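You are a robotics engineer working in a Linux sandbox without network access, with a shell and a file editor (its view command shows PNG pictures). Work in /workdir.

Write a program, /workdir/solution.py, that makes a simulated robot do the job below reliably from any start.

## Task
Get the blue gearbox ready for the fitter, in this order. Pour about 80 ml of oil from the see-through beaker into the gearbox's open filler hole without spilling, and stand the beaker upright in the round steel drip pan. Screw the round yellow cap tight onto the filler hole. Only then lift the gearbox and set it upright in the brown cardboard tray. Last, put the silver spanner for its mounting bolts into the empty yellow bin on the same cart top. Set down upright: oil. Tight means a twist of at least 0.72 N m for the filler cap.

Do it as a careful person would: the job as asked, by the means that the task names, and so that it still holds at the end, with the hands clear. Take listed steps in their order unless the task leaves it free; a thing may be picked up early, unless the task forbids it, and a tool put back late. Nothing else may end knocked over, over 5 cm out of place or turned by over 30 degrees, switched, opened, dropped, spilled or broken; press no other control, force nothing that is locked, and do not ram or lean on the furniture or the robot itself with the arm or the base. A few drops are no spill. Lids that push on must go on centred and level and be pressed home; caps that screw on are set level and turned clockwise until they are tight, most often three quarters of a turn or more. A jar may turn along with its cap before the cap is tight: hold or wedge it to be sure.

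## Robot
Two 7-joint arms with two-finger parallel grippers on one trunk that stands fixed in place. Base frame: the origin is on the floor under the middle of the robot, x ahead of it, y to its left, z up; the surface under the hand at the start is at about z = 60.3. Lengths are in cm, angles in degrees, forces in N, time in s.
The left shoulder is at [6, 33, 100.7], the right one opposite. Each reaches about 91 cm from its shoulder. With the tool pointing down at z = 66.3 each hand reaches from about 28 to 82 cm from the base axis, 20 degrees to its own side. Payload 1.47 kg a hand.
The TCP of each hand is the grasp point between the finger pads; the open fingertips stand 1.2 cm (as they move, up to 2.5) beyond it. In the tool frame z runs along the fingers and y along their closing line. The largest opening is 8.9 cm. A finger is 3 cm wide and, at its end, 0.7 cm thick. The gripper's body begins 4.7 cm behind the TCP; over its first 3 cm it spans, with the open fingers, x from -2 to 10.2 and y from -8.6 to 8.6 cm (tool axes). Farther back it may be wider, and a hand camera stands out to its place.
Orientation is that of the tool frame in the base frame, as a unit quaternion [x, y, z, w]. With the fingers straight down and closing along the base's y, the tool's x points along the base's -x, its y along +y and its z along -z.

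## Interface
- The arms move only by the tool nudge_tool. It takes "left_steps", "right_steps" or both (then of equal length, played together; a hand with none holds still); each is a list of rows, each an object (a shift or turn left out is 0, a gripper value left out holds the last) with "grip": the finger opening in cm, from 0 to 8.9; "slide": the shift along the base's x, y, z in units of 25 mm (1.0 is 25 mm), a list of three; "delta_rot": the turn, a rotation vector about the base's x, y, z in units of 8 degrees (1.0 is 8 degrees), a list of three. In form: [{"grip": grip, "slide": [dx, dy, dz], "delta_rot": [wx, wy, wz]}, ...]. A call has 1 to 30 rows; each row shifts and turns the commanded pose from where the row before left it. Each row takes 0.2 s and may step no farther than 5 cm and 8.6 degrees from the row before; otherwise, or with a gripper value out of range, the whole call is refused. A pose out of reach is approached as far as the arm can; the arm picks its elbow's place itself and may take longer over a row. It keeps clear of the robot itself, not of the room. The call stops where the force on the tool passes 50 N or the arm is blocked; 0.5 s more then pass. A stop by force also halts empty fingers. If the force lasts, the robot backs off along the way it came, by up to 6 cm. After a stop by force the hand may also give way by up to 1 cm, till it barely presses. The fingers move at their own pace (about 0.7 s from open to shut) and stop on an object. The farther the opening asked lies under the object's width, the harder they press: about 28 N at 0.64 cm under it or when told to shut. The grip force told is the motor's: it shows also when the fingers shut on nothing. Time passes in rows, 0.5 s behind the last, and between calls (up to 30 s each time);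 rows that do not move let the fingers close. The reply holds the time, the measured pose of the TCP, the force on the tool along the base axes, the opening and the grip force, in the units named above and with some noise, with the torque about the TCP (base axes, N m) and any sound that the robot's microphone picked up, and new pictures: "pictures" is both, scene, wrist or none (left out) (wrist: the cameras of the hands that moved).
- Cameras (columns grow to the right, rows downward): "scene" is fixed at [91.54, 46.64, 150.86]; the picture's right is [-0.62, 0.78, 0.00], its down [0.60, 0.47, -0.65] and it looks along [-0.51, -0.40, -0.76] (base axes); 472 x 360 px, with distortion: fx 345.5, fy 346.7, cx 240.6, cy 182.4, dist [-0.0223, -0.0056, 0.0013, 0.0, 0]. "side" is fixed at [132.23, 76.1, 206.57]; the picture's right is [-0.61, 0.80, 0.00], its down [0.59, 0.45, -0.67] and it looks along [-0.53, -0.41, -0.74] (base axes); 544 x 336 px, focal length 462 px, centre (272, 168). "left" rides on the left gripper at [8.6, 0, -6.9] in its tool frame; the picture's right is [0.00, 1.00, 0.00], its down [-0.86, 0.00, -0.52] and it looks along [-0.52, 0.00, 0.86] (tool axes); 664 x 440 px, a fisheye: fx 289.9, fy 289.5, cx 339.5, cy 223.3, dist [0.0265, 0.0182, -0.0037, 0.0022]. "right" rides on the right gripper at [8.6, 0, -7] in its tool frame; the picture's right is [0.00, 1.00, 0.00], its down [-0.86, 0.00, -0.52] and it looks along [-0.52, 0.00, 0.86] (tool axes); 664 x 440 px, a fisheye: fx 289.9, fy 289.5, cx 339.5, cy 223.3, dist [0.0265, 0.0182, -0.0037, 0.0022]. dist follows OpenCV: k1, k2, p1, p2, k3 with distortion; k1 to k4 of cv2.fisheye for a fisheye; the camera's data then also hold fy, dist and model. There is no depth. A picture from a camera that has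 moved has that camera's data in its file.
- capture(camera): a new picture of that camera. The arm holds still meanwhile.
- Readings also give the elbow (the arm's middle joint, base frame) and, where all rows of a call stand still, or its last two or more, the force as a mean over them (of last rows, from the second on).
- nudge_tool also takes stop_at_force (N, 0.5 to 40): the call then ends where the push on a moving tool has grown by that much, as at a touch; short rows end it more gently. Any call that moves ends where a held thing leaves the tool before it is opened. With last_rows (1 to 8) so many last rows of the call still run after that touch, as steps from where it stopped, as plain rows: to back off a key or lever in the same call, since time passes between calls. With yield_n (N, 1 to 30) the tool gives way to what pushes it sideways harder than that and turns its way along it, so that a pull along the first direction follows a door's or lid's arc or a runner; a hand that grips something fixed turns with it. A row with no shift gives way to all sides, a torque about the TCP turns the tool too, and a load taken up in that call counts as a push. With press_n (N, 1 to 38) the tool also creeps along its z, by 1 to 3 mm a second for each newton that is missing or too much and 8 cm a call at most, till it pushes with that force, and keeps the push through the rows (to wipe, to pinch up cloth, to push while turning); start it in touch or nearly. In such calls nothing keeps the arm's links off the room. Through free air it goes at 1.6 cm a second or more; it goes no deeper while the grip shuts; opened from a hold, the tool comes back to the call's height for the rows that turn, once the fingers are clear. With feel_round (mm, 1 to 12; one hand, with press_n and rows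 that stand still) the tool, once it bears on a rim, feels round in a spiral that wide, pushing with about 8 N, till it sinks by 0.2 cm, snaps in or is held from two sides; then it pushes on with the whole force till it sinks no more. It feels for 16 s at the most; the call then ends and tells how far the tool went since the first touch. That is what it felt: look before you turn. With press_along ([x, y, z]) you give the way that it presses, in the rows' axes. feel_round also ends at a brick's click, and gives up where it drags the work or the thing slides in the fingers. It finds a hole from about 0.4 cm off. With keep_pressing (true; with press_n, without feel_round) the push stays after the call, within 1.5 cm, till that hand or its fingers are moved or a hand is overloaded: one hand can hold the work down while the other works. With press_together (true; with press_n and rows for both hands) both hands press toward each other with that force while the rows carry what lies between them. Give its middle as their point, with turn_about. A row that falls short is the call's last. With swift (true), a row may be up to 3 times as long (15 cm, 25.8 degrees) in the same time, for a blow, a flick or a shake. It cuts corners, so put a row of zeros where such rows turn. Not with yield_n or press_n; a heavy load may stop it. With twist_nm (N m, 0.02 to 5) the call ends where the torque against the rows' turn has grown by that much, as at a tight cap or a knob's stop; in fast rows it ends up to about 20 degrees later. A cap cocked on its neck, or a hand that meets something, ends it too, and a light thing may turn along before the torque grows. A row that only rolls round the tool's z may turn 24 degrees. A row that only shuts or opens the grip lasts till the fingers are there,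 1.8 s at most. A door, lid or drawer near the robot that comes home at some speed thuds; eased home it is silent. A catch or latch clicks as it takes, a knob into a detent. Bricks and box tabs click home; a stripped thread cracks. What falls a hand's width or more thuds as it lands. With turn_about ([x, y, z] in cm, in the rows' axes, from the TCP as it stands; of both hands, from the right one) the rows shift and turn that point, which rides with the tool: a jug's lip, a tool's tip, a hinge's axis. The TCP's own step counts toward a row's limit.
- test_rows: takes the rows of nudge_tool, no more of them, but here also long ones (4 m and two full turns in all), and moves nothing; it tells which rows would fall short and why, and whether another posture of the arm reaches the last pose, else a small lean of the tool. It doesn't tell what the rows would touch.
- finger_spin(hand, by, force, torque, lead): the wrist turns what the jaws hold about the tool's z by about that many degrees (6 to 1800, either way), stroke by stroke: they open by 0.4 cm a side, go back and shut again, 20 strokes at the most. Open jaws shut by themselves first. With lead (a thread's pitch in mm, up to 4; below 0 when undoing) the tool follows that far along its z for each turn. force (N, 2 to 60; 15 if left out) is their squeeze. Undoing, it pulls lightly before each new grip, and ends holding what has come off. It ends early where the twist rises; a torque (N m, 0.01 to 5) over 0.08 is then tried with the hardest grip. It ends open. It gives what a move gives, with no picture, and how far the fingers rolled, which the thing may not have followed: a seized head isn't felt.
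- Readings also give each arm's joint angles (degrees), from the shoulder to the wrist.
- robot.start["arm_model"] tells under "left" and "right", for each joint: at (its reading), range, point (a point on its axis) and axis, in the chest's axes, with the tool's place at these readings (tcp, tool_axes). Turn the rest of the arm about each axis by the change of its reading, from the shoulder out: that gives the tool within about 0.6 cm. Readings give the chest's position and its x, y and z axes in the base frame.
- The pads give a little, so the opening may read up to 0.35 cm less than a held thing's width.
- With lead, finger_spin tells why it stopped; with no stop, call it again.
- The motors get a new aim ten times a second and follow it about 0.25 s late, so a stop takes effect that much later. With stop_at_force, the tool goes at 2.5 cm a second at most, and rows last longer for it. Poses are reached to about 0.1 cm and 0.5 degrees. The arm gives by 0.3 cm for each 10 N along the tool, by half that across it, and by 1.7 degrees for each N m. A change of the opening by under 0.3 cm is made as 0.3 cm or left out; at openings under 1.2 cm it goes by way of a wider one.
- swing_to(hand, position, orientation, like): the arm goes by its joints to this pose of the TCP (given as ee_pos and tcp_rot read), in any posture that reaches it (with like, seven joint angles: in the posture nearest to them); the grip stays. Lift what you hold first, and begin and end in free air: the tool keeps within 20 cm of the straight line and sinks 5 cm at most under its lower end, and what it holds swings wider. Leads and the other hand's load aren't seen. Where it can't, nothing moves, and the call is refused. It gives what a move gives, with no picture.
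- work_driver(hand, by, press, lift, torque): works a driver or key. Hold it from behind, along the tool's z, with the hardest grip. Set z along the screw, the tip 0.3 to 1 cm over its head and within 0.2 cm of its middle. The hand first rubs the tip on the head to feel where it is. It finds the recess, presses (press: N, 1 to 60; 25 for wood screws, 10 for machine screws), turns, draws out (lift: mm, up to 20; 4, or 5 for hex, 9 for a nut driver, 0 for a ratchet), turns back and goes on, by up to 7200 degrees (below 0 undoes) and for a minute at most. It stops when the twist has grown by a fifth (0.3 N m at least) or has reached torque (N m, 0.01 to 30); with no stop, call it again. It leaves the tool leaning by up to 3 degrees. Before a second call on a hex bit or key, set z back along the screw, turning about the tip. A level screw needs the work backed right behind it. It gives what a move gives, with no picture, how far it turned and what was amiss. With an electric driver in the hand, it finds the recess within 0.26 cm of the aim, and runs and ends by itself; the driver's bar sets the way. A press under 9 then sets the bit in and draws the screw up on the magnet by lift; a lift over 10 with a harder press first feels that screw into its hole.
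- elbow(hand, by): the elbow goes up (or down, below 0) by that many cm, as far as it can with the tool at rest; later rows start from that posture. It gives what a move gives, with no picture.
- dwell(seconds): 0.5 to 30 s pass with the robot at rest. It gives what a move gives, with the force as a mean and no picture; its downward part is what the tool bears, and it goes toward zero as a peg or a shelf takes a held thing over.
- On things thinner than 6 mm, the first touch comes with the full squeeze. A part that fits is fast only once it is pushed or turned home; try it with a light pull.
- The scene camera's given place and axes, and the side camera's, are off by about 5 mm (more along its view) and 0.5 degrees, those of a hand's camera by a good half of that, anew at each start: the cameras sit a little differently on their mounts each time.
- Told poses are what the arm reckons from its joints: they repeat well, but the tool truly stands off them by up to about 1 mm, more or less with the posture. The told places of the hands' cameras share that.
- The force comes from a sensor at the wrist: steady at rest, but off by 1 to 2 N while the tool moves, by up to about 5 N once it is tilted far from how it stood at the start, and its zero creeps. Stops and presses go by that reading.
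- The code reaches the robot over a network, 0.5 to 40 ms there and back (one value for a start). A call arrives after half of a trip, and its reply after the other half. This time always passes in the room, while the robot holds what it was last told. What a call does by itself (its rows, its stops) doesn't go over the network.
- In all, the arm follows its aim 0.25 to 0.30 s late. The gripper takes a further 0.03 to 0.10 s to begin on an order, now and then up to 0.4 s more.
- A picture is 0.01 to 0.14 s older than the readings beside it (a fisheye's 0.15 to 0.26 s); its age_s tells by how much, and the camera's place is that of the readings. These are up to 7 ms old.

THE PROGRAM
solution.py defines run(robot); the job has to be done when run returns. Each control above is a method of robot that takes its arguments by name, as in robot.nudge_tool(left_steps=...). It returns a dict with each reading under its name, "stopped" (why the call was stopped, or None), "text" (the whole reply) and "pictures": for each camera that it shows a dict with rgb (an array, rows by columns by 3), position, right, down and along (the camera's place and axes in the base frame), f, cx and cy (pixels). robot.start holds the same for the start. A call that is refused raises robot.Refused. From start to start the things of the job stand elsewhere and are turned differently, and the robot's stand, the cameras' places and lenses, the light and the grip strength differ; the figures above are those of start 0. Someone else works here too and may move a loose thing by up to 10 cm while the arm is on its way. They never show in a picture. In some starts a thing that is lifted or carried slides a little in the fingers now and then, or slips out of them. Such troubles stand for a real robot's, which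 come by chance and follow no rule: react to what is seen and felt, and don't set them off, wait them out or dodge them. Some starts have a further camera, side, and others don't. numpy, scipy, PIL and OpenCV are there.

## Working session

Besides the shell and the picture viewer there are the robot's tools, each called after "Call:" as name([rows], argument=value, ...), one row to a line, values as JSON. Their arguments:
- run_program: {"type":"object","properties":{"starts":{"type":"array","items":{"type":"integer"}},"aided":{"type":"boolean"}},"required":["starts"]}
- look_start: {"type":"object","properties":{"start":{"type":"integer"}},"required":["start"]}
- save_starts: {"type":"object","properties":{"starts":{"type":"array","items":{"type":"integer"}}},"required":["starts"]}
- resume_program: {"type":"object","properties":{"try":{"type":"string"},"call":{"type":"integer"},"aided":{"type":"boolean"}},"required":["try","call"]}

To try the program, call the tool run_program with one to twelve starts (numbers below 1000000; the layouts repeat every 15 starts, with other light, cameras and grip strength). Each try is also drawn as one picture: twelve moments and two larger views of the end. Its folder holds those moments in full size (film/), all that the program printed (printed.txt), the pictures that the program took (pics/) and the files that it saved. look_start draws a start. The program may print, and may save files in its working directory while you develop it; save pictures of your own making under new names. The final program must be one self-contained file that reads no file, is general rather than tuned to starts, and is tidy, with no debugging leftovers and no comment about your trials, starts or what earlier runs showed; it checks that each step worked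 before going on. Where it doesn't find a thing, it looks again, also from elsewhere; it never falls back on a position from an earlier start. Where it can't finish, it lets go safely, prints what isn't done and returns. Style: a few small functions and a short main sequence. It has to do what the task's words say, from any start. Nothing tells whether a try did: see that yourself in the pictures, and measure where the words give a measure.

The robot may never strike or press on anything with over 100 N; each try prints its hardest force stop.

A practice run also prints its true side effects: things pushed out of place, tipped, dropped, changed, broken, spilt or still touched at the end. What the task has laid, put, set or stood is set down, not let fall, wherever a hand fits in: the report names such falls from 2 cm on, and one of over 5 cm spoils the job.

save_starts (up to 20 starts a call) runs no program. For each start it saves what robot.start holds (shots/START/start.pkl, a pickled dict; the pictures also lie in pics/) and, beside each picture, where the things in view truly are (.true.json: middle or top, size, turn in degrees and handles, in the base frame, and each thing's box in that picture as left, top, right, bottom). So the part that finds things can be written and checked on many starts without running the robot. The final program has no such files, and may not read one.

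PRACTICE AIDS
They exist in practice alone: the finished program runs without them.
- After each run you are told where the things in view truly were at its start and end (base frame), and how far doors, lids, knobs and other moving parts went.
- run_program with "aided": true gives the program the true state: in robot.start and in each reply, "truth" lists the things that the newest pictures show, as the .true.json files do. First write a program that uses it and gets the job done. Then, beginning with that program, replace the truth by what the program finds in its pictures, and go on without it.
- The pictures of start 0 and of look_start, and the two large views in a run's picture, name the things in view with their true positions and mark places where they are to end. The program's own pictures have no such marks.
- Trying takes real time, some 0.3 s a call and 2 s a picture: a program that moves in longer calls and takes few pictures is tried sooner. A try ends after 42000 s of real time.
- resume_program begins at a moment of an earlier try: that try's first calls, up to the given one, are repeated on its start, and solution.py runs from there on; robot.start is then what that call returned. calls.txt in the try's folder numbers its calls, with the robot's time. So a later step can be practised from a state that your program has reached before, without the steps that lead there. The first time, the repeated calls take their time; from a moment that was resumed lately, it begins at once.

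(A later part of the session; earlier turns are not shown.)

```bash
cd /workdir; ls; wc -l src/*; cat build.py; cat src/a_head.py src/b_vision.py
```

```text
build.py
dev
log.txt
mont.py
pics
runs
shots
solution.py
src
start0
v
  114 src/a_head.py
  213 src/b_vision.py
   55 src/c_room.py
  230 src/d_robot.py
   90 src/e_look.py
  157 src/f_oil.py
  113 src/g_cap.py
  203 src/h_carry.py
  107 src/i_spanner.py
   39 src/j_main.py
 1321 total
import sys,glob
s=''.join(open(f).read() for f in sorted(glob.glob('/workdir/src/*.py')))
for f in sys.argv[1:]:
    s+='\n\n'+(open('/workdir/dev/'+f).read() if f.endswith('.py') else f+'\n')
open('/workdir/solution.py','w').write(s)
"""Fill, cap and pack a gearbox, then put its spanner away.

Lengths are in cm, angles in degrees, forces in N. A thing's place is (x, y, yaw); a hand's pose is
(x, y, z, yaw, tilt, roll). Things are found by their outlines in the hand cameras' pictures.
"""
from collections import namedtuple

import cv2
import numpy as np
from scipy.ndimage import gaussian_filter, map_coordinates
from scipy.optimize import brentq, least_squares
from scipy.spatial.distance import cdist
from scipy.spatial.transform import Rotation

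TABLE = 60.3
FLOOR = 0.4                  # of the pan, the tray and the bin, above the table
NECK_TOP, CAP_TOP = TABLE + 11.76, TABLE + 12.2
HOLE_RADIUS, BODY_RADIUS, CAP_RADIUS = 2.33, 5.57, 3.15
BEAKER_HEIGHT, RIM_RADIUS = 12.0, 3.565
OPEN = 8.9
CRUISE = TABLE + 26          # hands travel at this height
FLAT = 35                    # a hand that tilts by more may come into line with the forearm
SHOULDER_TORQUE = 48.5       # N m
GENTLE = 0.5                 # the pace with a load


class Failed(Exception):
    """A step did not work."""


def require(condition, complaint):
    if not condition:
        raise Failed(complaint)


# ---------------------------------------------------------------- geometry

def stack(*columns):
    return np.stack(np.broadcast_arrays(*columns), -1).astype(float)


def grid(*axes):
    """All combinations of the axes' values, as one flat array per axis."""
    return [a.ravel() for a in np.meshgrid(*axes, indexing="ij")]


def wrap(angle):
    return (angle + 180) % 360 - 180


def ramp(value, low, high):
    return np.clip((value - low) / (high - low), 0, 1)


def frame(yaw, tilt=0.0, roll=0.0):
    """Tool axes: camera side facing `yaw`, fingers leaning that way by `tilt`, then rolled about that way."""
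    angles = stack(yaw, roll, np.negative(tilt))
    matrices = Rotation.from_euler("ZXY", angles.reshape(-1, 3), degrees=True).as_matrix() * [1, -1, -1]
    return matrices.reshape(angles.shape + (3,))


def axes(pose):
    return frame(pose[..., 3], pose[..., 4], pose[..., 5])


def turn(yaw):
    return frame(yaw) * [1, -1, -1]


def ahead(yaw, distance, z=0.0):
    return stack(distance * np.cos(np.radians(yaw)), distance * np.sin(np.radians(yaw)), z)


def at(place, z):
    return stack(place[..., 0], place[..., 1], z)


def aim(point, yaw, tilt=0.0, roll=0.0, offset=(0, 0, 0)):
    """The hand pose that brings the tool-frame point `offset` to `point`."""
    position = point - (frame(yaw, tilt, roll) @ np.array(offset, float)[..., None])[..., 0]
    return stack(*np.moveaxis(position, -1, 0), yaw, tilt, roll)


def shifted(pose, by):
    return pose + stack(*np.moveaxis(np.array(by, float), -1, 0), 0, 0, 0)


def raised(pose, height):
    return shifted(pose, stack(0, 0, height))


def cruising(pose):
    return raised(pose, np.maximum(CRUISE - pose[..., 2], 0))


def beside(pose, place, lift=0.0):
    """A hand pose given in a thing's own axes, in the base frame."""
    position = (turn(place[..., 2]) @ pose[..., :3, None])[..., 0] + at(place, lift)
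    return aim(position, pose[..., 3] + place[..., 2], pose[..., 4], pose[..., 5])


def backed_off(pose, distance):
    return shifted(pose, -distance * axes(pose)[..., 2])


def wrist(pose):
    return backed_off(pose, 24.7)[..., :3]


def carried(shape, pose):
    """Tool-frame points in the base frame."""
    return pose[..., None, :3] + shape @ np.swapaxes(axes(pose), -1, -2)


# ---------------------------------------------------------------- what things look like

def ring(radius, z, x=0.0, y=0.0, count=24):
    """A level circle as (point, tangent) pairs; array arguments give several circles."""
    angles = np.linspace(0, 360, count, endpoint=False)
    points = stack(x, y, z)[..., None, :] + ahead(angles, np.asarray(radius)[..., None])
    return np.stack(np.broadcast_arrays(points, ahead(angles + 90, 1)), -2)


def lines(z, *corners, step=1.0):
    """A level polyline and its mirror image across the x axis, as (point, tangent) pairs."""
    pairs = []
    for a, b in zip(corners, corners[1:]):
        a, b = np.append(a, z), np.append(b, z)
        count = max(1, round(np.linalg.norm(b - a) / step))
        pairs += [(a + (b - a) * (i + 0.5) / count, (b - a) / np.linalg.norm(b - a)) for i in range(count)]
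    return np.concatenate([pairs, np.array(pairs) * [1, -1, 1]])


def oblong(z, x, y, step):
    return lines(z, (-x, 0), (-x, y), (x, y), (x, 0), step=step)


SHOULDER = ring(BODY_RADIUS, TABLE + 8.38, count=36)
HOLE = ring(HOLE_RADIUS, NECK_TOP, count=36)
FITTINGS = [lines(TABLE + 1, (5.4, 5), (8.4, 5), (8.4, 2.8)), lines(TABLE + 1, (-5.4, 5), (-8.4, 5), (-8.4, 0)),
            lines(TABLE + 5.5, (8.6, 0.65), (12.6, 0.65), (12.6, 0), step=0.7),
            lines(TABLE + 5.7, (6.5, 1), (11, 1), (11, 0), step=0.7) @ turn(90).T]
PAINT = [("blue", 1, ring(4.4, TABLE + 9.2, count=8)), ("blue", 0.5, ring(0.8, TABLE + 7, x=7, count=4))]
SPANNER_END = 10.4           # from its middle


def spanner_looks(lean):
    """The spanner, lying flat or with its open end (lean > 0) or its ring propped up."""
    def propped(outline):
        return outline @ (frame(0, lean) * [1, -1, -1]).T + [[0, 0, spanner_middle(lean)], [0, 0, 0]]

    outlines = [ring(1.45, 0.6, x=-8.93, count=16), ring(0.8, 0.6, x=-8.93, count=10),
                lines(0.6, (-7.2, 0.56), (6.3, 0.56), step=1.1),
                lines(0.6, (6.6, 0.56), (8, 1.5), (10.35, 1.45), step=0.6),
                lines(0.6, (10.35, 0.74), (8.78, 0.74), (8.78, 0), step=0.6)]
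    shank, around = propped(lines(0.6, (-7, 0), (8, 0), step=2)), propped(lines(0.6, (-6, 1.6), (6, 1.6), step=3))
    return Looks(1.65, 360, [propped(outline) for outline in outlines],
                 [("grey", 0.6, shank), ("grey", 0.6, around), ("yellow", 0.6, around)])


def spanner_middle(lean):
    return TABLE + SPANNER_END * np.sin(np.radians(abs(lean)))


# the score from which on a find is sure, the turn after which it looks alike, outlines, [(colour, weight, where)]
Looks = namedtuple("Looks", "sure period outlines patches")
LOOKS = {
    "gearbox": Looks(1.35, 360, [SHOULDER, HOLE, *FITTINGS], PAINT),
    "cap": Looks(1.8, 0, [ring(CAP_RADIUS, TABLE + 1.5, count=48), ring(CAP_RADIUS, TABLE)],
                 [("yellow", 1, ring(2, TABLE + 0.8, count=8)), ("yellow", -1, ring(4.6, TABLE + 0.8, count=8))]),
    "beaker": Looks(1.1, 0, [ring(RIM_RADIUS, TABLE + BEAKER_HEIGHT, count=60), ring(3.17, TABLE)],
                    [("tan", 0.5, ring(1.5, TABLE + 3, count=6)), ("tan", 0.3, ring(1.5, TABLE + 9, count=6)),
                     ("brown", -0.5, ring(5.5, TABLE + 3, count=6))]),
    "pan": Looks(1.05, 0, [ring(6.15, TABLE + 6, count=48), ring(5.45, TABLE + 0.3)],
                 [("grey", 0.3, ring(3, TABLE + 2))]),
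    "tray": Looks(1.6, 180, [oblong(TABLE + 4.8, 12.75, 9.8, 1.3)],
                  [("brown", 1, oblong(TABLE + 4.8, 11, 8, 5)), ("brown", -0.5, oblong(TABLE + 4.8, 15, 12, 6))]),
    "bin": Looks(1.65, 360, [lines(TABLE + 13, (-8.3, 9.6), (13.3, 9.6), (13.3, 0), step=1.3),
                             lines(TABLE + 7.4, (-13.4, 9.5), (-13.4, 0), step=1.3)],
                 [("yellow", 1, oblong(TABLE + 11, 11, 8, 5))]),
    "spanner": spanner_looks(0),
}
CAPPED_GEARBOX = LOOKS["gearbox"]._replace(outlines=[SHOULDER, ring(CAP_RADIUS, CAP_TOP, count=36), *FITTINGS])


# ---------------------------------------------------------------- seeing

class View:
    """A hand camera's picture, white-balanced on the gripper's body at its lower edge."""

    def __init__(self, picture, mount):
        self.camera, self.mount = picture, mount
        rgb = cv2.GaussianBlur(picture["rgb"].astype(np.float32), (0, 0), 0.8) + 4
        column = int(picture["cx"])
        white = np.median(rgb[-15:-2, column - 60:column + 60], (0, 1))
        r, g, b = np.moveaxis(np.log(rgb / white), -1, 0)
        self.image = np.dstack([(r + g + b) / 3, (r + g) / 2 - b, r - g])    # light, yellowness, redness

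    def pixels(self, points, mount=None):
        """Where points show; `mount` is the camera's shift and turn from its nominal place."""
        c, mount = self.camera, self.mount if mount is None else mount
        local = (points - c["position"]) @ np.array([c["right"], c["down"], c["along"]]).T - mount[:3]
        local = local @ Rotation.from_rotvec(mount[3:], degrees=True).as_matrix()
        across = np.hypot(local[..., 0], local[..., 1]) + 1e-9
        angle = np.arctan2(across, local[..., 2])
        scale = angle * np.polyval([*c["dist"][::-1], 1], angle ** 2) / across
        return local[..., :2] * scale[..., None] * [c["f"], c["fy"]] + [c["cx"] - 0.5, c["cy"] - 0.5]

    def trace(self, outline, mount=None):
        """An outline's pixels and its normals there (outward for a ring)."""
        pixels = self.pixels(outline[..., 0, :], mount)
        normals = (self.pixels(outline[..., 0, :] + 0.05 * outline[..., 1, :], mount) - pixels) @ [[0, 1], [-1, 0]]
        return pixels, normals / (np.linalg.norm(normals, axis=-1, keepdims=True) + 1e-9)

    def sample(self, pixels):
        return np.stack([map_coordinates(self.image[..., i], [pixels[..., 1], pixels[..., 0]], order=1, cval=np.nan)
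                         for i in range(3)], -1)

    def contrast(self, outline):
        """How the picture changes across each point of an outline."""
        pixels, normals = self.trace(outline)
        return np.nan_to_num(self.sample(pixels + normals) - self.sample(pixels - normals))


def colours(image):
    """How well each pixel fits each colour, from 0 to 1."""
    light, yellowness, redness = np.moveaxis(image, -1, 0)
    yellow = ramp(yellowness - 2 * redness, 0.35, 0.65)
    return {"yellow": yellow,
            "brown": ramp(redness, 0.08, 0.16) * (1 - yellow),
            "tan": ramp(yellowness, 0.0, 0.15) * (1 - yellow),
            "blue": ramp(-yellowness - redness, 0.3, 0.55) * ramp(light, -2.0, -1.5),
            "grey": ramp(abs(yellowness) + abs(redness), 0.45, 0.25) * ramp(light, -1.2, -0.7)}


def level_maps(views, xs, ys, z):
    """Colours and edge directions (as doubled angles) in the plane at height z, over all views."""
    plane = stack(xs[:, None], ys, z)
    maps, total = {}, 0
    for view in views:
        smooth = cv2.GaussianBlur(view.image, (0, 0), 20 / max(view.camera["position"][2] - z, 10))
        image = cv2.remap(smooth, view.pixels(plane).astype(np.float32), None, cv2.INTER_LINEAR,
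                          borderValue=(np.nan,) * 3)
        along_x, along_y = np.gradient(image, axis=(0, 1))
        slope = np.nan_to_num(along_x + 1j * along_y)
        layers = dict(colours(image), edge=(slope ** 2).sum(-1) / ((abs(slope) ** 2).sum(-1) + 0.025 ** 2))
        trust = (image[..., 0] > -3) * (30 / np.linalg.norm(plane - view.camera["position"], axis=-1)) ** 4
        total = total + trust
        for key, layer in layers.items():
            maps[key] = maps.get(key, 0) + np.nan_to_num(layer) * trust
    return {key: gaussian_filter(layer / (total + 0.02), 1.0)[::2, ::2].astype(layers[key].dtype)
            for key, layer in maps.items()}


def search(views, looks, low, high, lift):
    """The few places between the corners `low` and `high` at which a thing's looks fit best, with their scores."""
    cell, border = 0.4, 50
    xs, ys = (np.arange(a - border * cell, b + border * cell, cell / 2) for a, b in zip(low, high))
    outline = np.concatenate(looks.outlines)
    terms = [("edge", point, -complex(way[0], -way[1]) ** 2 / len(outline)) for point, way in outline]
    terms += [(colour, point, weight / len(where) / 2)
              for colour, weight, where in looks.patches for point in where[:, 0]]
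    maps = {level: level_maps(views, xs, ys, level * cell + lift)
            for level in {round(point[2] / cell) for _, point, _ in terms}}

    def score_map(yaw):
        spin, total = complex(*ahead(yaw, 1)[:2]), 0
        for key, (x, y, z), weight in terms:
            offset = complex(x, y) * spin / cell
            i, j = round(offset.real), round(offset.imag)
            layer = maps[round(z / cell)][key][border + i:i - border, border + j:j - border]
            total = total + (layer * (weight / spin ** 2 if key == "edge" else weight)).real
        return total

    yaws = np.arange(0, max(looks.period, 1), 4)
    scores = np.array([score_map(yaw) for yaw in yaws])
    for _ in range(4):
        k, i, j = np.unravel_index(scores.argmax(), scores.shape)
        yield np.array([low[0] + i * cell, low[1] + j * cell, yaws[k]]), scores[k, i, j]
        scores[:, max(i - 25, 0):i + 26, max(j - 25, 0):j + 26] = -1


def nearest_edges(view, outline, mount, reach):
    """For each point of an outline the edge nearby in the picture: its pixel, its normal and its strength."""
    pixels, normals = view.trace(outline, mount)
    steps = np.arange(-reach - 1, reach + 1.01, 0.2)
    profile = view.sample(pixels[:, None] + steps[:, None] * normals[:, None])
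    contrast = np.nan_to_num(np.linalg.norm(profile[:, 8:] - profile[:, :-8], axis=-1))
    steps, peaks = steps[5:-5], contrast[:, 1:-1]
    peaks = peaks * (peaks >= np.maximum(contrast[:, 2:], contrast[:, :-2]))
    pick = (np.sqrt(peaks) * np.exp(-(steps / reach) ** 2)).argmax(1)
    return pixels + steps[pick, None] * normals, normals, ramp(peaks[np.arange(len(pick)), pick], 0.02, 0.08)


def fit_outline(views, model, guess, spread, reaches=(10, 6, 3, 2)):
    """Fit model(values) -> (outline, camera mount or None) to the edges in the views.

    Gives the values and, for each view, the share of the outline that lies on an edge.
    """
    def misses(values):
        outline, mount = model(values)
        return np.array([((view.pixels(outline[:, 0], mount) - pixels) * normals).sum(1)
                         for view, (pixels, normals, _) in zip(views, found)])

    values = guess = np.array(guess, float)
    for reach in reaches:
        found = [nearest_edges(view, *model(values), reach) for view in views]
        strength = np.array([edges[2] for edges in found])
        values = least_squares(lambda v: np.r_[(misses(v) * strength).ravel(), (v - guess) / spread],
                               values, loss="cauchy", f_scale=reach / 3, max_nfev=15).x
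    return values, ((abs(misses(values)) < 1.5) * strength).mean(1)


def refine(views, looks, place, lift=0.0):
    """A thing's exact place near a guess, and the share of its outline that shows there in the best view."""
    outline = np.concatenate(looks.outlines)
    place, shares = fit_outline(views, lambda p: (outline @ turn(p[2]).T + [at(p, lift), np.zeros(3)], None),
                                place, [2, 2, 10])
    return place, shares.max()


def find(views, looks, low, high, lift=0.0):
    """A thing's place between the corners `low` and `high`, and how sure that is."""
    fits = [(*refine(views, looks, place, lift), score) for place, score in search(views, looks, low, high, lift)]
    return max(((place, share + score) for place, share, score in fits), key=lambda fit: fit[1])
```

```bash
cd /workdir; cat src/c_room.py src/d_robot.py
```

```text
# ---------------------------------------------------------------- room to move

# upright solids: (x, y, half length, half width, rounding, height)
HOUSING = [(0, 0, 0, 0, BODY_RADIUS, 8.4), (0, 0, 0, 0, 4.4, 9.4), (0, 0, 0, 0, CAP_RADIUS, 12.3)]
FEET_AND_BOSS = [(0, 0, 8.4, 5, 0, 1.7), (7, 0, 1.3, 2.8, 0, 8.3)]
SHAFTS = [(10, 0, 2.6, 0.65, 0, 6.2), (0, 8, 1, 3, 0, 6.7)]
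SOLIDS = {"gearbox": HOUSING + FEET_AND_BOSS + SHAFTS, "cap": [(0, 0, 0, 0, CAP_RADIUS, 1.6)],
          "beaker": [(0, 0, 0, 0, RIM_RADIUS, BEAKER_HEIGHT)], "pan": [(0, 0, 0, 0, 6.2, 6)],
          "tray": [(0, 0, 13, 10, 0, 4.9)], "bin": [(0, 0, 13.6, 10, 0, 13)],
          "spanner": [(0, 0, SPANNER_END, 1.5, 0, 0.8)]}
ROBOT_BEAM = [(0, 0, 16, 50, 0, 14)]
HOLLOW = "tray", "bin"
WALL = 0.7


def fingertip(width):
    """How far the fingers reach beyond the grasp point at this opening."""
    return 2.46 - 0.105 * (width / 2 - 0.95) ** 2


def hand_shape(width):
    """Tool-frame points on the outside of a hand with this opening."""
    finger = [(0, fingertip(width)), (0.7, fingertip(width)), (1.5, 0.3), (0, -1), (1.5, -1.5), (2.5, -3),
              (3.5, -5), (4.3, -6.5), (4.3, -8)]
    half = [(x, width / 2 + y, z) for x in (-1.5, 0, 1.5) for y, z in finger]
    half += [(x, y, z) for x in (-2, 2.5) for y in (2, 5.4) for z in (-4.7, -8, -12, -16)]
    half += [(x, 1.4, z) for x in (6, 10.5) for z in (-6.3, -9.5)] + [(-5.8, 2.5, z) for z in (-8, -12)]
    half += [(x, y, z) for x, y in ((5, 0), (0, 5), (-5, 0)) for z in (-20, -26)]
    return np.concatenate([half, np.array(half) * [1, -1, 1]])


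def clearance(points, solids, place=np.zeros(3), within=False):
    """The least distance of each set of points from a thing's solids or, `within` it, from its wall."""
    x, y, z = np.moveaxis((points - at(place, TABLE)) @ turn(place[2]), -1, 0)

    def beyond(a, b):
        return np.hypot(np.maximum(a, 0), np.maximum(b, 0)) + np.minimum(np.maximum(a, b), 0)

    gaps = []
    for centre_x, centre_y, half_x, half_y, rounding, height in solids:
        level = beyond(abs(x - centre_x) - half_x, abs(y - centre_y) - half_y) - rounding
        gaps.append(beyond(-level - WALL if within else level, z - height).min(-1))
    return np.min(gaps, 0)


def tight(margin):
    """The cost of a margin: it grows beyond any use as the margin vanishes."""
    return 1 / np.maximum(margin, 1e-3)


def cheapest(cost, what):
    require(cost.min() < 20, f"there is no room to {what}")
    return np.unravel_index(cost.argmin(), cost.shape)


# ---------------------------------------------------------------- the robot

def effort(paths):
    """The rows that it takes, at full pace, to get to each point along paths that are played together."""
    steps = np.diff(paths, axis=1)
    rows = np.maximum(np.linalg.norm(steps[..., :3], axis=-1) / 3, np.linalg.norm(steps[..., 3:], axis=-1) / 5)
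    return np.r_[0, np.cumsum(rows.max(0) + 1e-6)]


def rows_along(poses):
    turns = Rotation.from_matrix(axes(poses[1:]) @ np.swapaxes(axes(poses[:-1]), -1, -2)).as_rotvec(degrees=True)
    return [{"slide": (slide / 2.5).tolist(), "delta_rot": (spin / 8).tolist()}
            for slide, spin in zip(np.diff(poses[:, :3], axis=0), turns)]


class Linkage:
    """An arm's seven joints. Its methods work on many postures at once."""

    def __init__(self, model, chest):
        self.points = np.array([*model["point"], model["tcp"]]) + chest
        self.rest, self.ways, self.limits = (np.array(model[key], float) for key in ("at", "axis", "range"))
        self.tool = np.array(model["tool_axes"]).T

    def links(self, joints):
        """The points of the joints and the tool, the joints' axes, and the tool's axes."""
        spin, points, ways = np.eye(3), [self.points[0] + 0 * joints[:, :3]], []
        for way, link, angle in zip(self.ways, np.diff(self.points, axis=0), (joints - self.rest).T):
            spin = spin @ Rotation.from_rotvec(way * angle[:, None], degrees=True).as_matrix()
            ways.append(spin @ way)
            points.append(points[-1] + spin @ link)
        return np.stack(points, 1), np.stack(ways, 1), spin @ self.tool

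    def reach(self, joints, poses, rounds):
        """The postures that come of moving to these poses with the least joint motion, and how far they miss."""
        for _ in range(rounds):
            points, ways, tool = self.links(joints)
            miss = np.c_[(poses[:, :3] - points[:, -1]) / 100,
                         Rotation.from_matrix(axes(poses) @ np.swapaxes(tool, 1, 2)).as_rotvec()]
            effect = np.concatenate([np.cross(ways, points[:, -1:] - points[:, :-1]) / 100, ways], -1)
            step = (effect @ np.linalg.solve(np.swapaxes(effect, 1, 2) @ effect + 1e-4 * np.eye(6), miss[..., None]))[..., 0]
            joints = joints + np.degrees(step) / np.maximum(abs(step).max(1, keepdims=True) / 0.4, 1)
        return joints, 100 * np.linalg.norm(miss, axis=1)

    def leeway(self, joints):
        return np.minimum(joints - self.limits[:, 0], self.limits[:, 1] - joints).min(1)

    def strength(self, joints):
        """The load that the shoulder can bear at the tool, beside the arm's own weight."""
        points, ways, _ = self.links(joints)
        elbow, wrist, tool = abs(np.cross(points[:, [3, 4, 7]] - points[:, 1:2], ways[:, 1:2])[..., 2]).T / 100
        return (SHOULDER_TORQUE - 37.6 * elbow - 33.9 * wrist) / np.maximum(tool, 0.3) - 6.2


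class Arm:
    """One arm with its gripper and camera."""

    def __init__(self, cell, name, side):
        self.cell, self.name, self.side = cell, name, side
        self.shoulder = np.array(cell.reply["chest position"]) + [6, 33 * side, 0]
        self.linkage = Linkage(cell.reply["arm_model"][name], cell.reply["chest position"])
        self.parked = aim(np.array([38, 50 * side, 100]), 0)
        self.mount = np.zeros(6)
        self.taken_from = None       # where the hand took up what it holds

    def read(self, key):
        return np.array(self.cell.reply[f"{self.name}_{key}"], float)

    def bearing(self, pose):
        return np.degrees(np.arctan2(pose[..., 1] - self.shoulder[1], pose[..., 0] - self.shoulder[0]))

    def unwound(self, pose):
        """The same pose, with its yaw within the wrist's range."""
        return aim(pose[:3], self.bearing(pose) + self.twist(pose), *pose[4:])

    @property
    def pose(self):
        upright = Rotation.from_quat(self.read("tcp_rot")).as_matrix() * [1, -1, -1]
        yaw, roll, dip = Rotation.from_matrix(upright).as_euler("ZXY", degrees=True)
        return self.unwound(np.r_[self.read("ee_pos"), yaw, -dip, roll])

    def spare_reach(self, poses):
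        x, y, z = np.moveaxis(((self.shoulder - poses[..., :3])[..., None, :] @ axes(poses))[..., 0, :], -1, 0)
        return 64.9 - np.hypot(z + 24.7, np.hypot(x, y) - 7.6)

    def twist(self, poses):
        """How far the hand faces to the left of the arm's own direction."""
        return wrap(poses[..., 3] - self.bearing(poses))

    def strain(self, poses):
        """The cost of poses for which the arm is nearly stretched, folded or wound up, or its wrist straight."""
        spare = np.array([self.spare_reach(poses), self.spare_reach(cruising(poses))])
        twist = abs(self.twist(poses))
        other_arm = np.linalg.norm((wrist(poses) - self.shoulder * [1, -1, 1])[..., :2], axis=-1)
        return (2 * tight(spare.min(0) - 0.5) + 2 * tight(46 - spare.max(0)) + 15 * tight(160 - twist)
                + 15 * tight(np.maximum(twist - 7, 4 * (FLAT - poses[..., 4]))) + 4 * tight(other_arm - 21))

    def crosses(self, start, end):
        """Whether a flat hand would pass the arm's own direction, where the wrist can flip over."""
        return (self.twist(start) * self.twist(end) < 0) & (np.minimum(start[..., 4], end[..., 4]) > FLAT)

    def path_to(self, pose):
        """The straight way to a pose, bent where it would pass too far from the shoulder or too near."""
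        path = np.linspace(self.pose, self.unwound(pose), 40)
        spare = self.spare_reach(path)
        allowed = np.clip(spare, min(3, spare[0], spare[-1]), max(42, spare[0], spare[-1]))
        return shifted(path, ahead(self.bearing(path), spare - allowed))

    def go(self, pose, pace=1.0):
        self.cell.go({self: pose}, pace)

    def rise(self, pace=1.0):
        if self.pose[2] < CRUISE - 0.5:
            self.go(cruising(self.pose), pace)

    def travel(self, pose, pace=1.0):
        """Go to above a pose, over everything that stands on the cart."""
        self.rise(pace)
        if self.crosses(self.pose, pose):
            bearing = -15 * self.side
            self.go(aim(self.shoulder + ahead(bearing, 55, 3), bearing, self.pose[4]), pace)
        self.go(cruising(pose), pace)

    def plain_posture(self, poses):
        return stack(-self.side * self.bearing(poses), 10, 0, 110, 0, 55, self.side * self.twist(poses))

    def swing(self, pose, posture=None):
        """Take up a pose with an empty hand, in the arm's plain posture unless another is given."""
        self.rise()
        posture = self.plain_posture(pose) if posture is None else posture
        try:
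            self.cell.call("swing_to", hand=self.name, position=pose[:3].tolist(), like=posture.tolist(),
                           orientation=Rotation.from_matrix(axes(pose)).as_quat().tolist())
        except Failed:
            self.go(pose)

    def park(self):
        if np.linalg.norm(self.pose - self.parked) > 3:
            self.swing(self.parked)

    def grip(self, width):
        if abs(self.read("gripper_width") - width) > 0.2:
            self.cell.call("nudge_tool", **{f"{self.name}_steps": [{"grip": float(width)}]})

    def holds(self, width):
        return abs(self.read("gripper_width") - width) < 0.5 and self.read("grasp_force") > 8

    def touch_down(self, depth, force=3):
        """Sink slowly by up to `depth`; tells whether the hand or its load has touched something."""
        return self.cell.play({self: self.path_to(raised(self.pose, -depth))}, 0.05, stop_at_force=force)

    def take_up(self, width):
        """Close the fingers on a thing of this width and lift it off."""
        self.grip(0)
        require(self.holds(width), "the fingers have not closed on the thing")
        self.taken_from = self.pose
        self.go(raised(self.pose, 2), 0.2)
        require(self.holds(width), "the thing has slipped out")

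    def set_down(self, pose, opening, clear, force=3, slack=2.0):
        """Lower the load to within `slack` of a pose, feeling the way from the height `clear` on, and leave it."""
        self.go(raised(pose, clear), GENTLE)
        touched = self.cell.play({self: self.path_to(raised(pose, 1))}, 0.2, stop_at_force=force + 2)
        require(touched or self.touch_down(2.5, force), "there is nothing to set the load on")
        require(self.pose[2] - pose[2] < slack, "something is in the way of the load")
        self.grip(opening)
        self.taken_from = None
        self.go(raised(self.pose, 5), 0.3)
        self.rise()

    def let_go(self):
        """Put back what the hand has taken up, and open it."""
        width = self.read("gripper_width")
        if self.taken_from is not None and width > 0.5 and self.holds(width):
            self.travel(self.taken_from, GENTLE)
            self.set_down(self.taken_from, min(width + 2.5, OPEN), clear=8, slack=8)
        self.taken_from = None
        self.grip(min(width + 2.5, OPEN))

    def look(self):
        self.cell.call("dwell", seconds=0.5)
        return View(self.cell.robot.capture(camera=self.name)["pictures"][self.name], self.mount)


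class Cell:
    """The robot and what it knows of the things on the cart."""

    def __init__(self, robot):
        self.robot, self.reply = robot, robot.start
        self.arms = self.left, self.right = Arm(self, "left", 1), Arm(self, "right", -1)
        self.looks = dict(LOOKS)             # of the things that are still to be handled
        self.places = dict.fromkeys(LOOKS)
        self.oil_at_start = None

    def call(self, tool, **arguments):
        try:
            self.reply = getattr(self.robot, tool)(**arguments)
        except self.robot.Refused as refusal:
            raise Failed(f"{tool} was refused: {refusal}") from None

    def play(self, paths, pace, **options):
        """Move hands along their paths together, easing in and out; tells whether the motion was stopped."""
        rows = effort(np.array(list(paths.values()))) / pace
        calls = int(np.ceil(rows[-1] / 30))
        t = np.linspace(0, 1, int(np.ceil(rows[-1] / calls)) + 1)
        for i in range(calls):
            marks = (i + t * t * (3 - 2 * t)) / calls * rows[-1]
            steps = {f"{arm.name}_steps": rows_along(stack(*(np.interp(marks, rows, column) for column in path.T)))
                     for arm, path in paths.items()}
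            self.call("nudge_tool", **steps, **options)
            if self.reply["stopped"]:
                return True
        return False

    def follow(self, paths, pace=1.0, **options):
        require(not self.play(paths, pace, **options), f"a move was stopped: {self.reply['stopped']}")
        for arm, path in paths.items():
            miss = arm.pose - path[-1]
            require(np.linalg.norm(miss[:3]) < 1.2 and abs(wrap(miss[3:])).max() < 3,
                    f"the {arm.name} arm fell short of its aim")

    def go(self, poses, pace=1.0, **options):
        self.follow({arm: arm.path_to(pose) for arm, pose in poses.items()}, pace, **options)

    def room(self, points, skip=()):
        """The least distance of each set of points from the things on the cart and from the robot's beam."""
        gaps = [np.max([clearance(points, SOLIDS[name], place, within) for within in {False, name in HOLLOW}], 0)
                for name, place in self.places.items() if place is not None and name not in skip]
        return np.min([*gaps, clearance(points, ROBOT_BEAM)], 0)
```

```bash
cd /workdir; cat src/e_look.py src/f_oil.py
```

```text
# ---------------------------------------------------------------- finding things

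CART = (20, -38), (92, 50)
VIEWPOINTS = np.array([[(47, 27, 95, 0, 0, 0), (47, -19, 95, 0, 0, 0)],
                       [(64, 22, 92, 0, 28, 0), (64, -14, 92, 0, 28, 0)],
                       [(42, 30, 87, -70, 10, 0), (42, -22, 87, 70, 10, 0)],
                       [(62, 30, 87, -70, 10, 0), (62, -14, 87, 70, 10, 0)]], float)


def survey(cell, needed):
    """Find the things on the cart, from further viewpoints as long as a needed one is missing."""
    for arm, pose in zip(cell.arms, VIEWPOINTS[0]):
        arm.grip(OPEN)
        arm.swing(pose)
    views, missing = [arm.look() for arm in cell.arms], set(cell.looks)
    for poses in VIEWPOINTS[1:]:
        cell.go(dict(zip(cell.arms, poses)))
        views += [arm.look() for arm in cell.arms]
        for name in list(missing):
            place, sureness = find(views, cell.looks[name], *CART)
            if sureness > cell.looks[name].sure:
                cell.places[name] = place
                missing.remove(name)
        if missing.isdisjoint(needed):
            break
    cell.go({arm: arm.parked for arm in cell.arms})
    require(missing.isdisjoint(needed), "not found: " + ", ".join(missing.intersection(needed)))


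def relocate(cell, name, views, lift=0.0):
    """Find a thing anew around its last place; tells whether it has moved."""
    last = cell.places[name]
    place, sureness = find(views, cell.looks[name], last[:2] - 12, last[:2] + 12, lift)
    require(sureness > 0.8 * cell.looks[name].sure, f"the {name} is out of sight")
    cell.places[name] = place
    return np.hypot(*(place - last)[:2]) > 1.5 or abs(wrap(place[2] - last[2])) > 6


def in_place(cell, name, views, slack=1.0):
    """Whether a thing shows where it is expected; if so, its place is made exact."""
    place, share = refine(views, cell.looks[name], cell.places[name])
    if share < 0.22 or np.hypot(*(place - cell.places[name])[:2]) > slack:
        return False
    cell.places[name] = place
    return True


def approach(cell, name, plan, heights=(10, 5, 0), pace=1.0):
    """Lower hands to the poses that plan(cell) gives in a thing's own axes, starting afresh if it has moved."""
    for _ in range(4):
        poses = plan(cell)
        lift = CRUISE - min(pose[2] for pose in poses.values())
        for arm, pose in poses.items():
            arm.travel(beside(pose, cell.places[name], lift), pace)
        if relocate(cell, name, [arm.look() for arm in poses]):
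            continue
        for height in heights:
            paths = {arm: arm.path_to(beside(pose, cell.places[name], height)) for arm, pose in poses.items()}
            if cell.play(paths, 0.25, stop_at_force=5) or not in_place(cell, name, [arm.look() for arm in poses]):
                break
        else:
            cell.go({arm: beside(pose, cell.places[name], heights[-1]) for arm, pose in poses.items()}, 0.1)
            return poses
    raise Failed(f"the hands do not get to the {name}")


def calibrate_cameras(cell):
    """Measure how each camera sits on its hand, from views of the gearbox from all sides."""
    def model(values):
        return np.concatenate([HOLE, SHOULDER]) + [at(values, 0), np.zeros(3)], values[2:]

    for arm in cell.arms:
        views = []
        for yaw, height, *offset in ((-110, 18, 0, 0), (-110, 6, 0, 0), (-10, 6, -5, 4), (70, 6, 0, 0),
                                     (110, 18, -5, -5)):
            hole = at(cell.places["gearbox"], NECK_TOP)
            bearing = arm.bearing(hole)
            arm.go(aim(hole + turn(bearing) @ [*offset, height], bearing + yaw))
            views.append(arm.look())
            if len(views) == 1:
                relocate(cell, "gearbox", views)
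        arm.park()
        guesses = stack(*cell.places["gearbox"][:2], *grid(*[np.linspace(-0.6, 0.6, 4)] * 2), 0, 0, 0, 0)
        fits = [fit_outline(views, model, guess, [1, 1, 0.5, 0.5, 0.5, 0.3, 0.3, 0.3], (16, 10, 5, 3, 2))
                for guess in guesses]
        values, shares = max(fits, key=lambda fit: fit[1].mean())
        require(shares.min() > 0.6, f"the {arm.name} camera's views of the gearbox do not agree")
        arm.mount = values[2:]


# ---------------------------------------------------------------- the oil

DOSE = 80                            # ml
CLING = 11                           # ml: oil is thick, so this much more stays in the beaker than its lean allows
BEAKER_TILT = 45                     # of the hand that holds the beaker upright; its camera looks into it
RIM_IN_HAND = np.array([0.5, 0, 2.8]) @ frame(0, BEAKER_TILT)
RIM = np.concatenate([ring(3.37, 0, count=48), ring(RIM_RADIUS, 0, count=48)])


def bore(depth):
    """The beaker's inner radius at a depth below its rim."""
    return 3.4 - depth / 30


def volume_below(depth, lean=0.0):
    """What the beaker holds below a level that meets its lower wall at this depth, when it leans."""
    depths = np.linspace(depth, BEAKER_HEIGHT - 0.3, 200)
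    chord = np.clip((bore(0) - (depths - depth) / np.tan(np.radians(lean) + 1e-9)) / bore(depths), -1, 1)
    return np.mean(bore(depths) ** 2 * (np.arccos(chord) - chord * np.sqrt(1 - chord ** 2))) * np.ptp(depths)


def lean_keeping(volume):
    """The lean at which the beaker keeps just this volume."""
    return brentq(lambda lean: volume_below(0, lean) - max(volume, 1), 0, 89.9)


class HeldBeaker:
    """How the beaker sits in the hand: the middle of its rim, and the hand's tilt at which it stands upright."""

    def __init__(self, arm):
        self.arm, self.rim, self.tilt = arm, RIM_IN_HAND, BEAKER_TILT

    def placed(self, outline, rim, tilt):
        """An outline, given from the middle of the rim, in the base frame."""
        hand = axes(self.arm.pose)
        middle = self.arm.pose[:3] + rim @ hand.T
        return outline @ frame(0, tilt) @ hand.T + np.stack([middle, 0 * middle], -2)[..., None, :, :]

    def find_rim(self, view):
        shifts = stack(*grid(np.arange(-0.8, 1.5, 0.1), np.arange(-0.3, 0.31, 0.1), np.arange(-2.5, 0.7, 0.08)))
        rims = RIM_IN_HAND + shifts @ frame(0, BEAKER_TILT)
        contrast = np.linalg.norm(view.contrast(self.placed(RIM[::2], rims, self.tilt)), axis=-1)
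        self.rim, shares = fit_outline([view], lambda rim: (self.placed(RIM, rim, self.tilt), None),
                                       rims[np.minimum(contrast, 0.1).mean(-1).argmax()], 1, (3, 2))
        require(shares[0] > 0.4 and np.linalg.norm(self.rim - RIM_IN_HAND) < 1.3, "the beaker has slid in the hand")

    def measure(self):
        """The oil in the upright beaker. Its dark edge shows the level's depth, and how the beaker leans."""
        def level(x, y, depth):
            return self.placed(ring(bore(depth), -depth, x, y, count=48), self.rim, self.arm.pose[4])

        self.arm.cell.call("dwell", seconds=2)
        view = self.arm.look()
        self.find_rim(view)
        guesses = np.array(grid(np.arange(-1.5, 1.51, 0.1), np.arange(-0.3, 0.31, 0.1), np.arange(2, 11.5, 0.1)))
        darker = np.sqrt(np.maximum(view.contrast(level(*guesses))[..., 0], 0)).mean(-1)
        (x, _, depth), shares = fit_outline([view], lambda v: (level(*v), None), guesses[:, darker.argmax()], 1, (2, 2))
        require(shares[0] > 0.7, "the oil's level does not show")
        self.tilt = self.arm.pose[4] - np.degrees(x / depth)
        return volume_below(depth)

    def standing(self, place, floor, yaw):
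        """The hand's pose when the beaker stands on a floor."""
        return aim(at(place, TABLE + floor + BEAKER_HEIGHT), yaw, self.tilt, 0, self.rim)

    def pouring(self, hole, yaw, lean):
        """Hand poses that keep the beaker's lip over the filler hole, as low as the housing allows."""
        slope = np.tan(np.radians(np.maximum(lean, 0.1)))
        height = np.minimum(0.6 + np.maximum(2.7 / slope, BODY_RADIUS / slope - 3.4),
                            1.5 + (BEAKER_HEIGHT + 0.5) * np.cos(np.radians(lean)))
        lip = self.rim + RIM_RADIUS * frame(0, self.tilt)[0]
        return aim(at(hole, NECK_TOP + height) - ahead(yaw, 0.3), yaw, self.tilt - lean, 0, lip)


def plan_beaker_grasp(cell, name="beaker"):
    """The pose in which the left hand holds the upright beaker where the named thing stands."""
    grasps = HeldBeaker(cell.left).standing(np.zeros(2), 0, np.arange(0, 360, 5))
    poses = beside(grasps, cell.places[name])
    room = cell.room(carried(hand_shape(OPEN), poses), skip=["beaker", "pan"])
    cost = tight(room) + 2 * cell.left.strain(poses)
    return {cell.left: grasps[cheapest(cost, "hold the beaker")]}


def plan_pour(cell):
    """The hand's pose, in the gearbox's axes, from which the beaker is leant over the filler hole."""
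    leans = np.array([0, 25, 35, 45, 55, 65, 80])
    pours = HeldBeaker(cell.left).pouring(np.zeros(2), np.arange(0, 360, 5)[:, None], leans)
    poses = beside(pours, cell.places["gearbox"])
    wall = ring(3.4, np.array([0, -3, -6, -9, -12]), count=12)[..., 0, :].reshape(-1, 3)
    points = carried(np.concatenate([hand_shape(7), wall @ frame(0, BEAKER_TILT) + RIM_IN_HAND]), poses)
    room = np.minimum(cell.room(points, skip=["beaker", "gearbox"]),
                      clearance(points, FEET_AND_BOSS + SHAFTS, cell.places["gearbox"]))
    return {cell.left: pours[cheapest((tight(room) + cell.left.strain(poses)).max(1), "pour")][0]}


def bring_beaker(cell, name, plan):
    """Carry the beaker to above its planned pose at a thing, after a look from where it does not hide that."""
    arm = cell.left
    for _ in range(4):
        grasp = plan(cell)[arm]
        pose = cruising(beside(grasp, cell.places[name]))
        lookouts = aim(at(cell.places[name], pose[2]) + ahead(pose[3] + np.arange(90, 271, 15), 24), *pose[3:])
        arm.travel(lookouts[(arm.strain(lookouts) + arm.crosses(lookouts, pose)).argmin()], GENTLE)
        if not relocate(cell, name, [arm.look()]):
            return arm.travel(beside(grasp, cell.places[name]), GENTLE)
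    raise Failed(f"the beaker does not get to the {name}")


def pour(cell, beaker, volume, amount):
    """Pour an amount of the beaker's volume into the filler hole below its lip."""
    def lean_to(lean, pace):
        poses = beaker.pouring(cell.places["gearbox"], yaw, np.linspace(beaker.tilt - arm.pose[4], lean, 40)[1:])
        cell.follow({arm: np.array([arm.pose, *poses])}, pace)

    arm, yaw, brink = cell.left, cell.left.pose[3], lean_keeping(volume) - 8
    try:
        lean_to(brink, GENTLE)
        view = arm.look()
        beaker.find_rim(view)
        require(in_place(cell, "gearbox", [view]), "the gearbox has moved")
        lean_to(lean_keeping(volume - amount - CLING), 0.12)
        cell.call("dwell", seconds=6)
        lean_to(brink, 0.4)
    finally:
        lean_to(0, GENTLE)


def stand_beaker(cell, beaker):
    """Stand the held beaker in the middle of the pan."""
    arm = cell.left
    bring_beaker(cell, "pan", lambda c: plan_beaker_grasp(c, "pan"))
    beaker.measure()
    arm.set_down(beaker.standing(cell.places["pan"], FLOOR, arm.pose[3]), OPEN, clear=8)
    cell.places["beaker"] = cell.places["pan"]
    views = [arm.look()]
    relocate(cell, "beaker", views, FLOOR)
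    relocate(cell, "pan", views)
    require(np.hypot(*(cell.places["beaker"] - cell.places["pan"])[:2]) < 2.8, "the beaker is not in the pan")
    del cell.looks["beaker"], cell.looks["pan"]


def pour_oil(cell):
    arm, beaker = cell.left, HeldBeaker(cell.left)
    arm.grip(OPEN)
    approach(cell, "beaker", plan_beaker_grasp)
    arm.take_up(6.9)
    bring_beaker(cell, "gearbox", plan_pour)
    for _ in range(6):
        volume = beaker.measure()
        cell.oil_at_start = cell.oil_at_start or volume
        lacking = DOSE - (cell.oil_at_start - volume)
        if lacking < 6:
            return stand_beaker(cell, beaker)
        pour(cell, beaker, volume, lacking - 1)
    raise Failed("the oil does not flow as it should")
```

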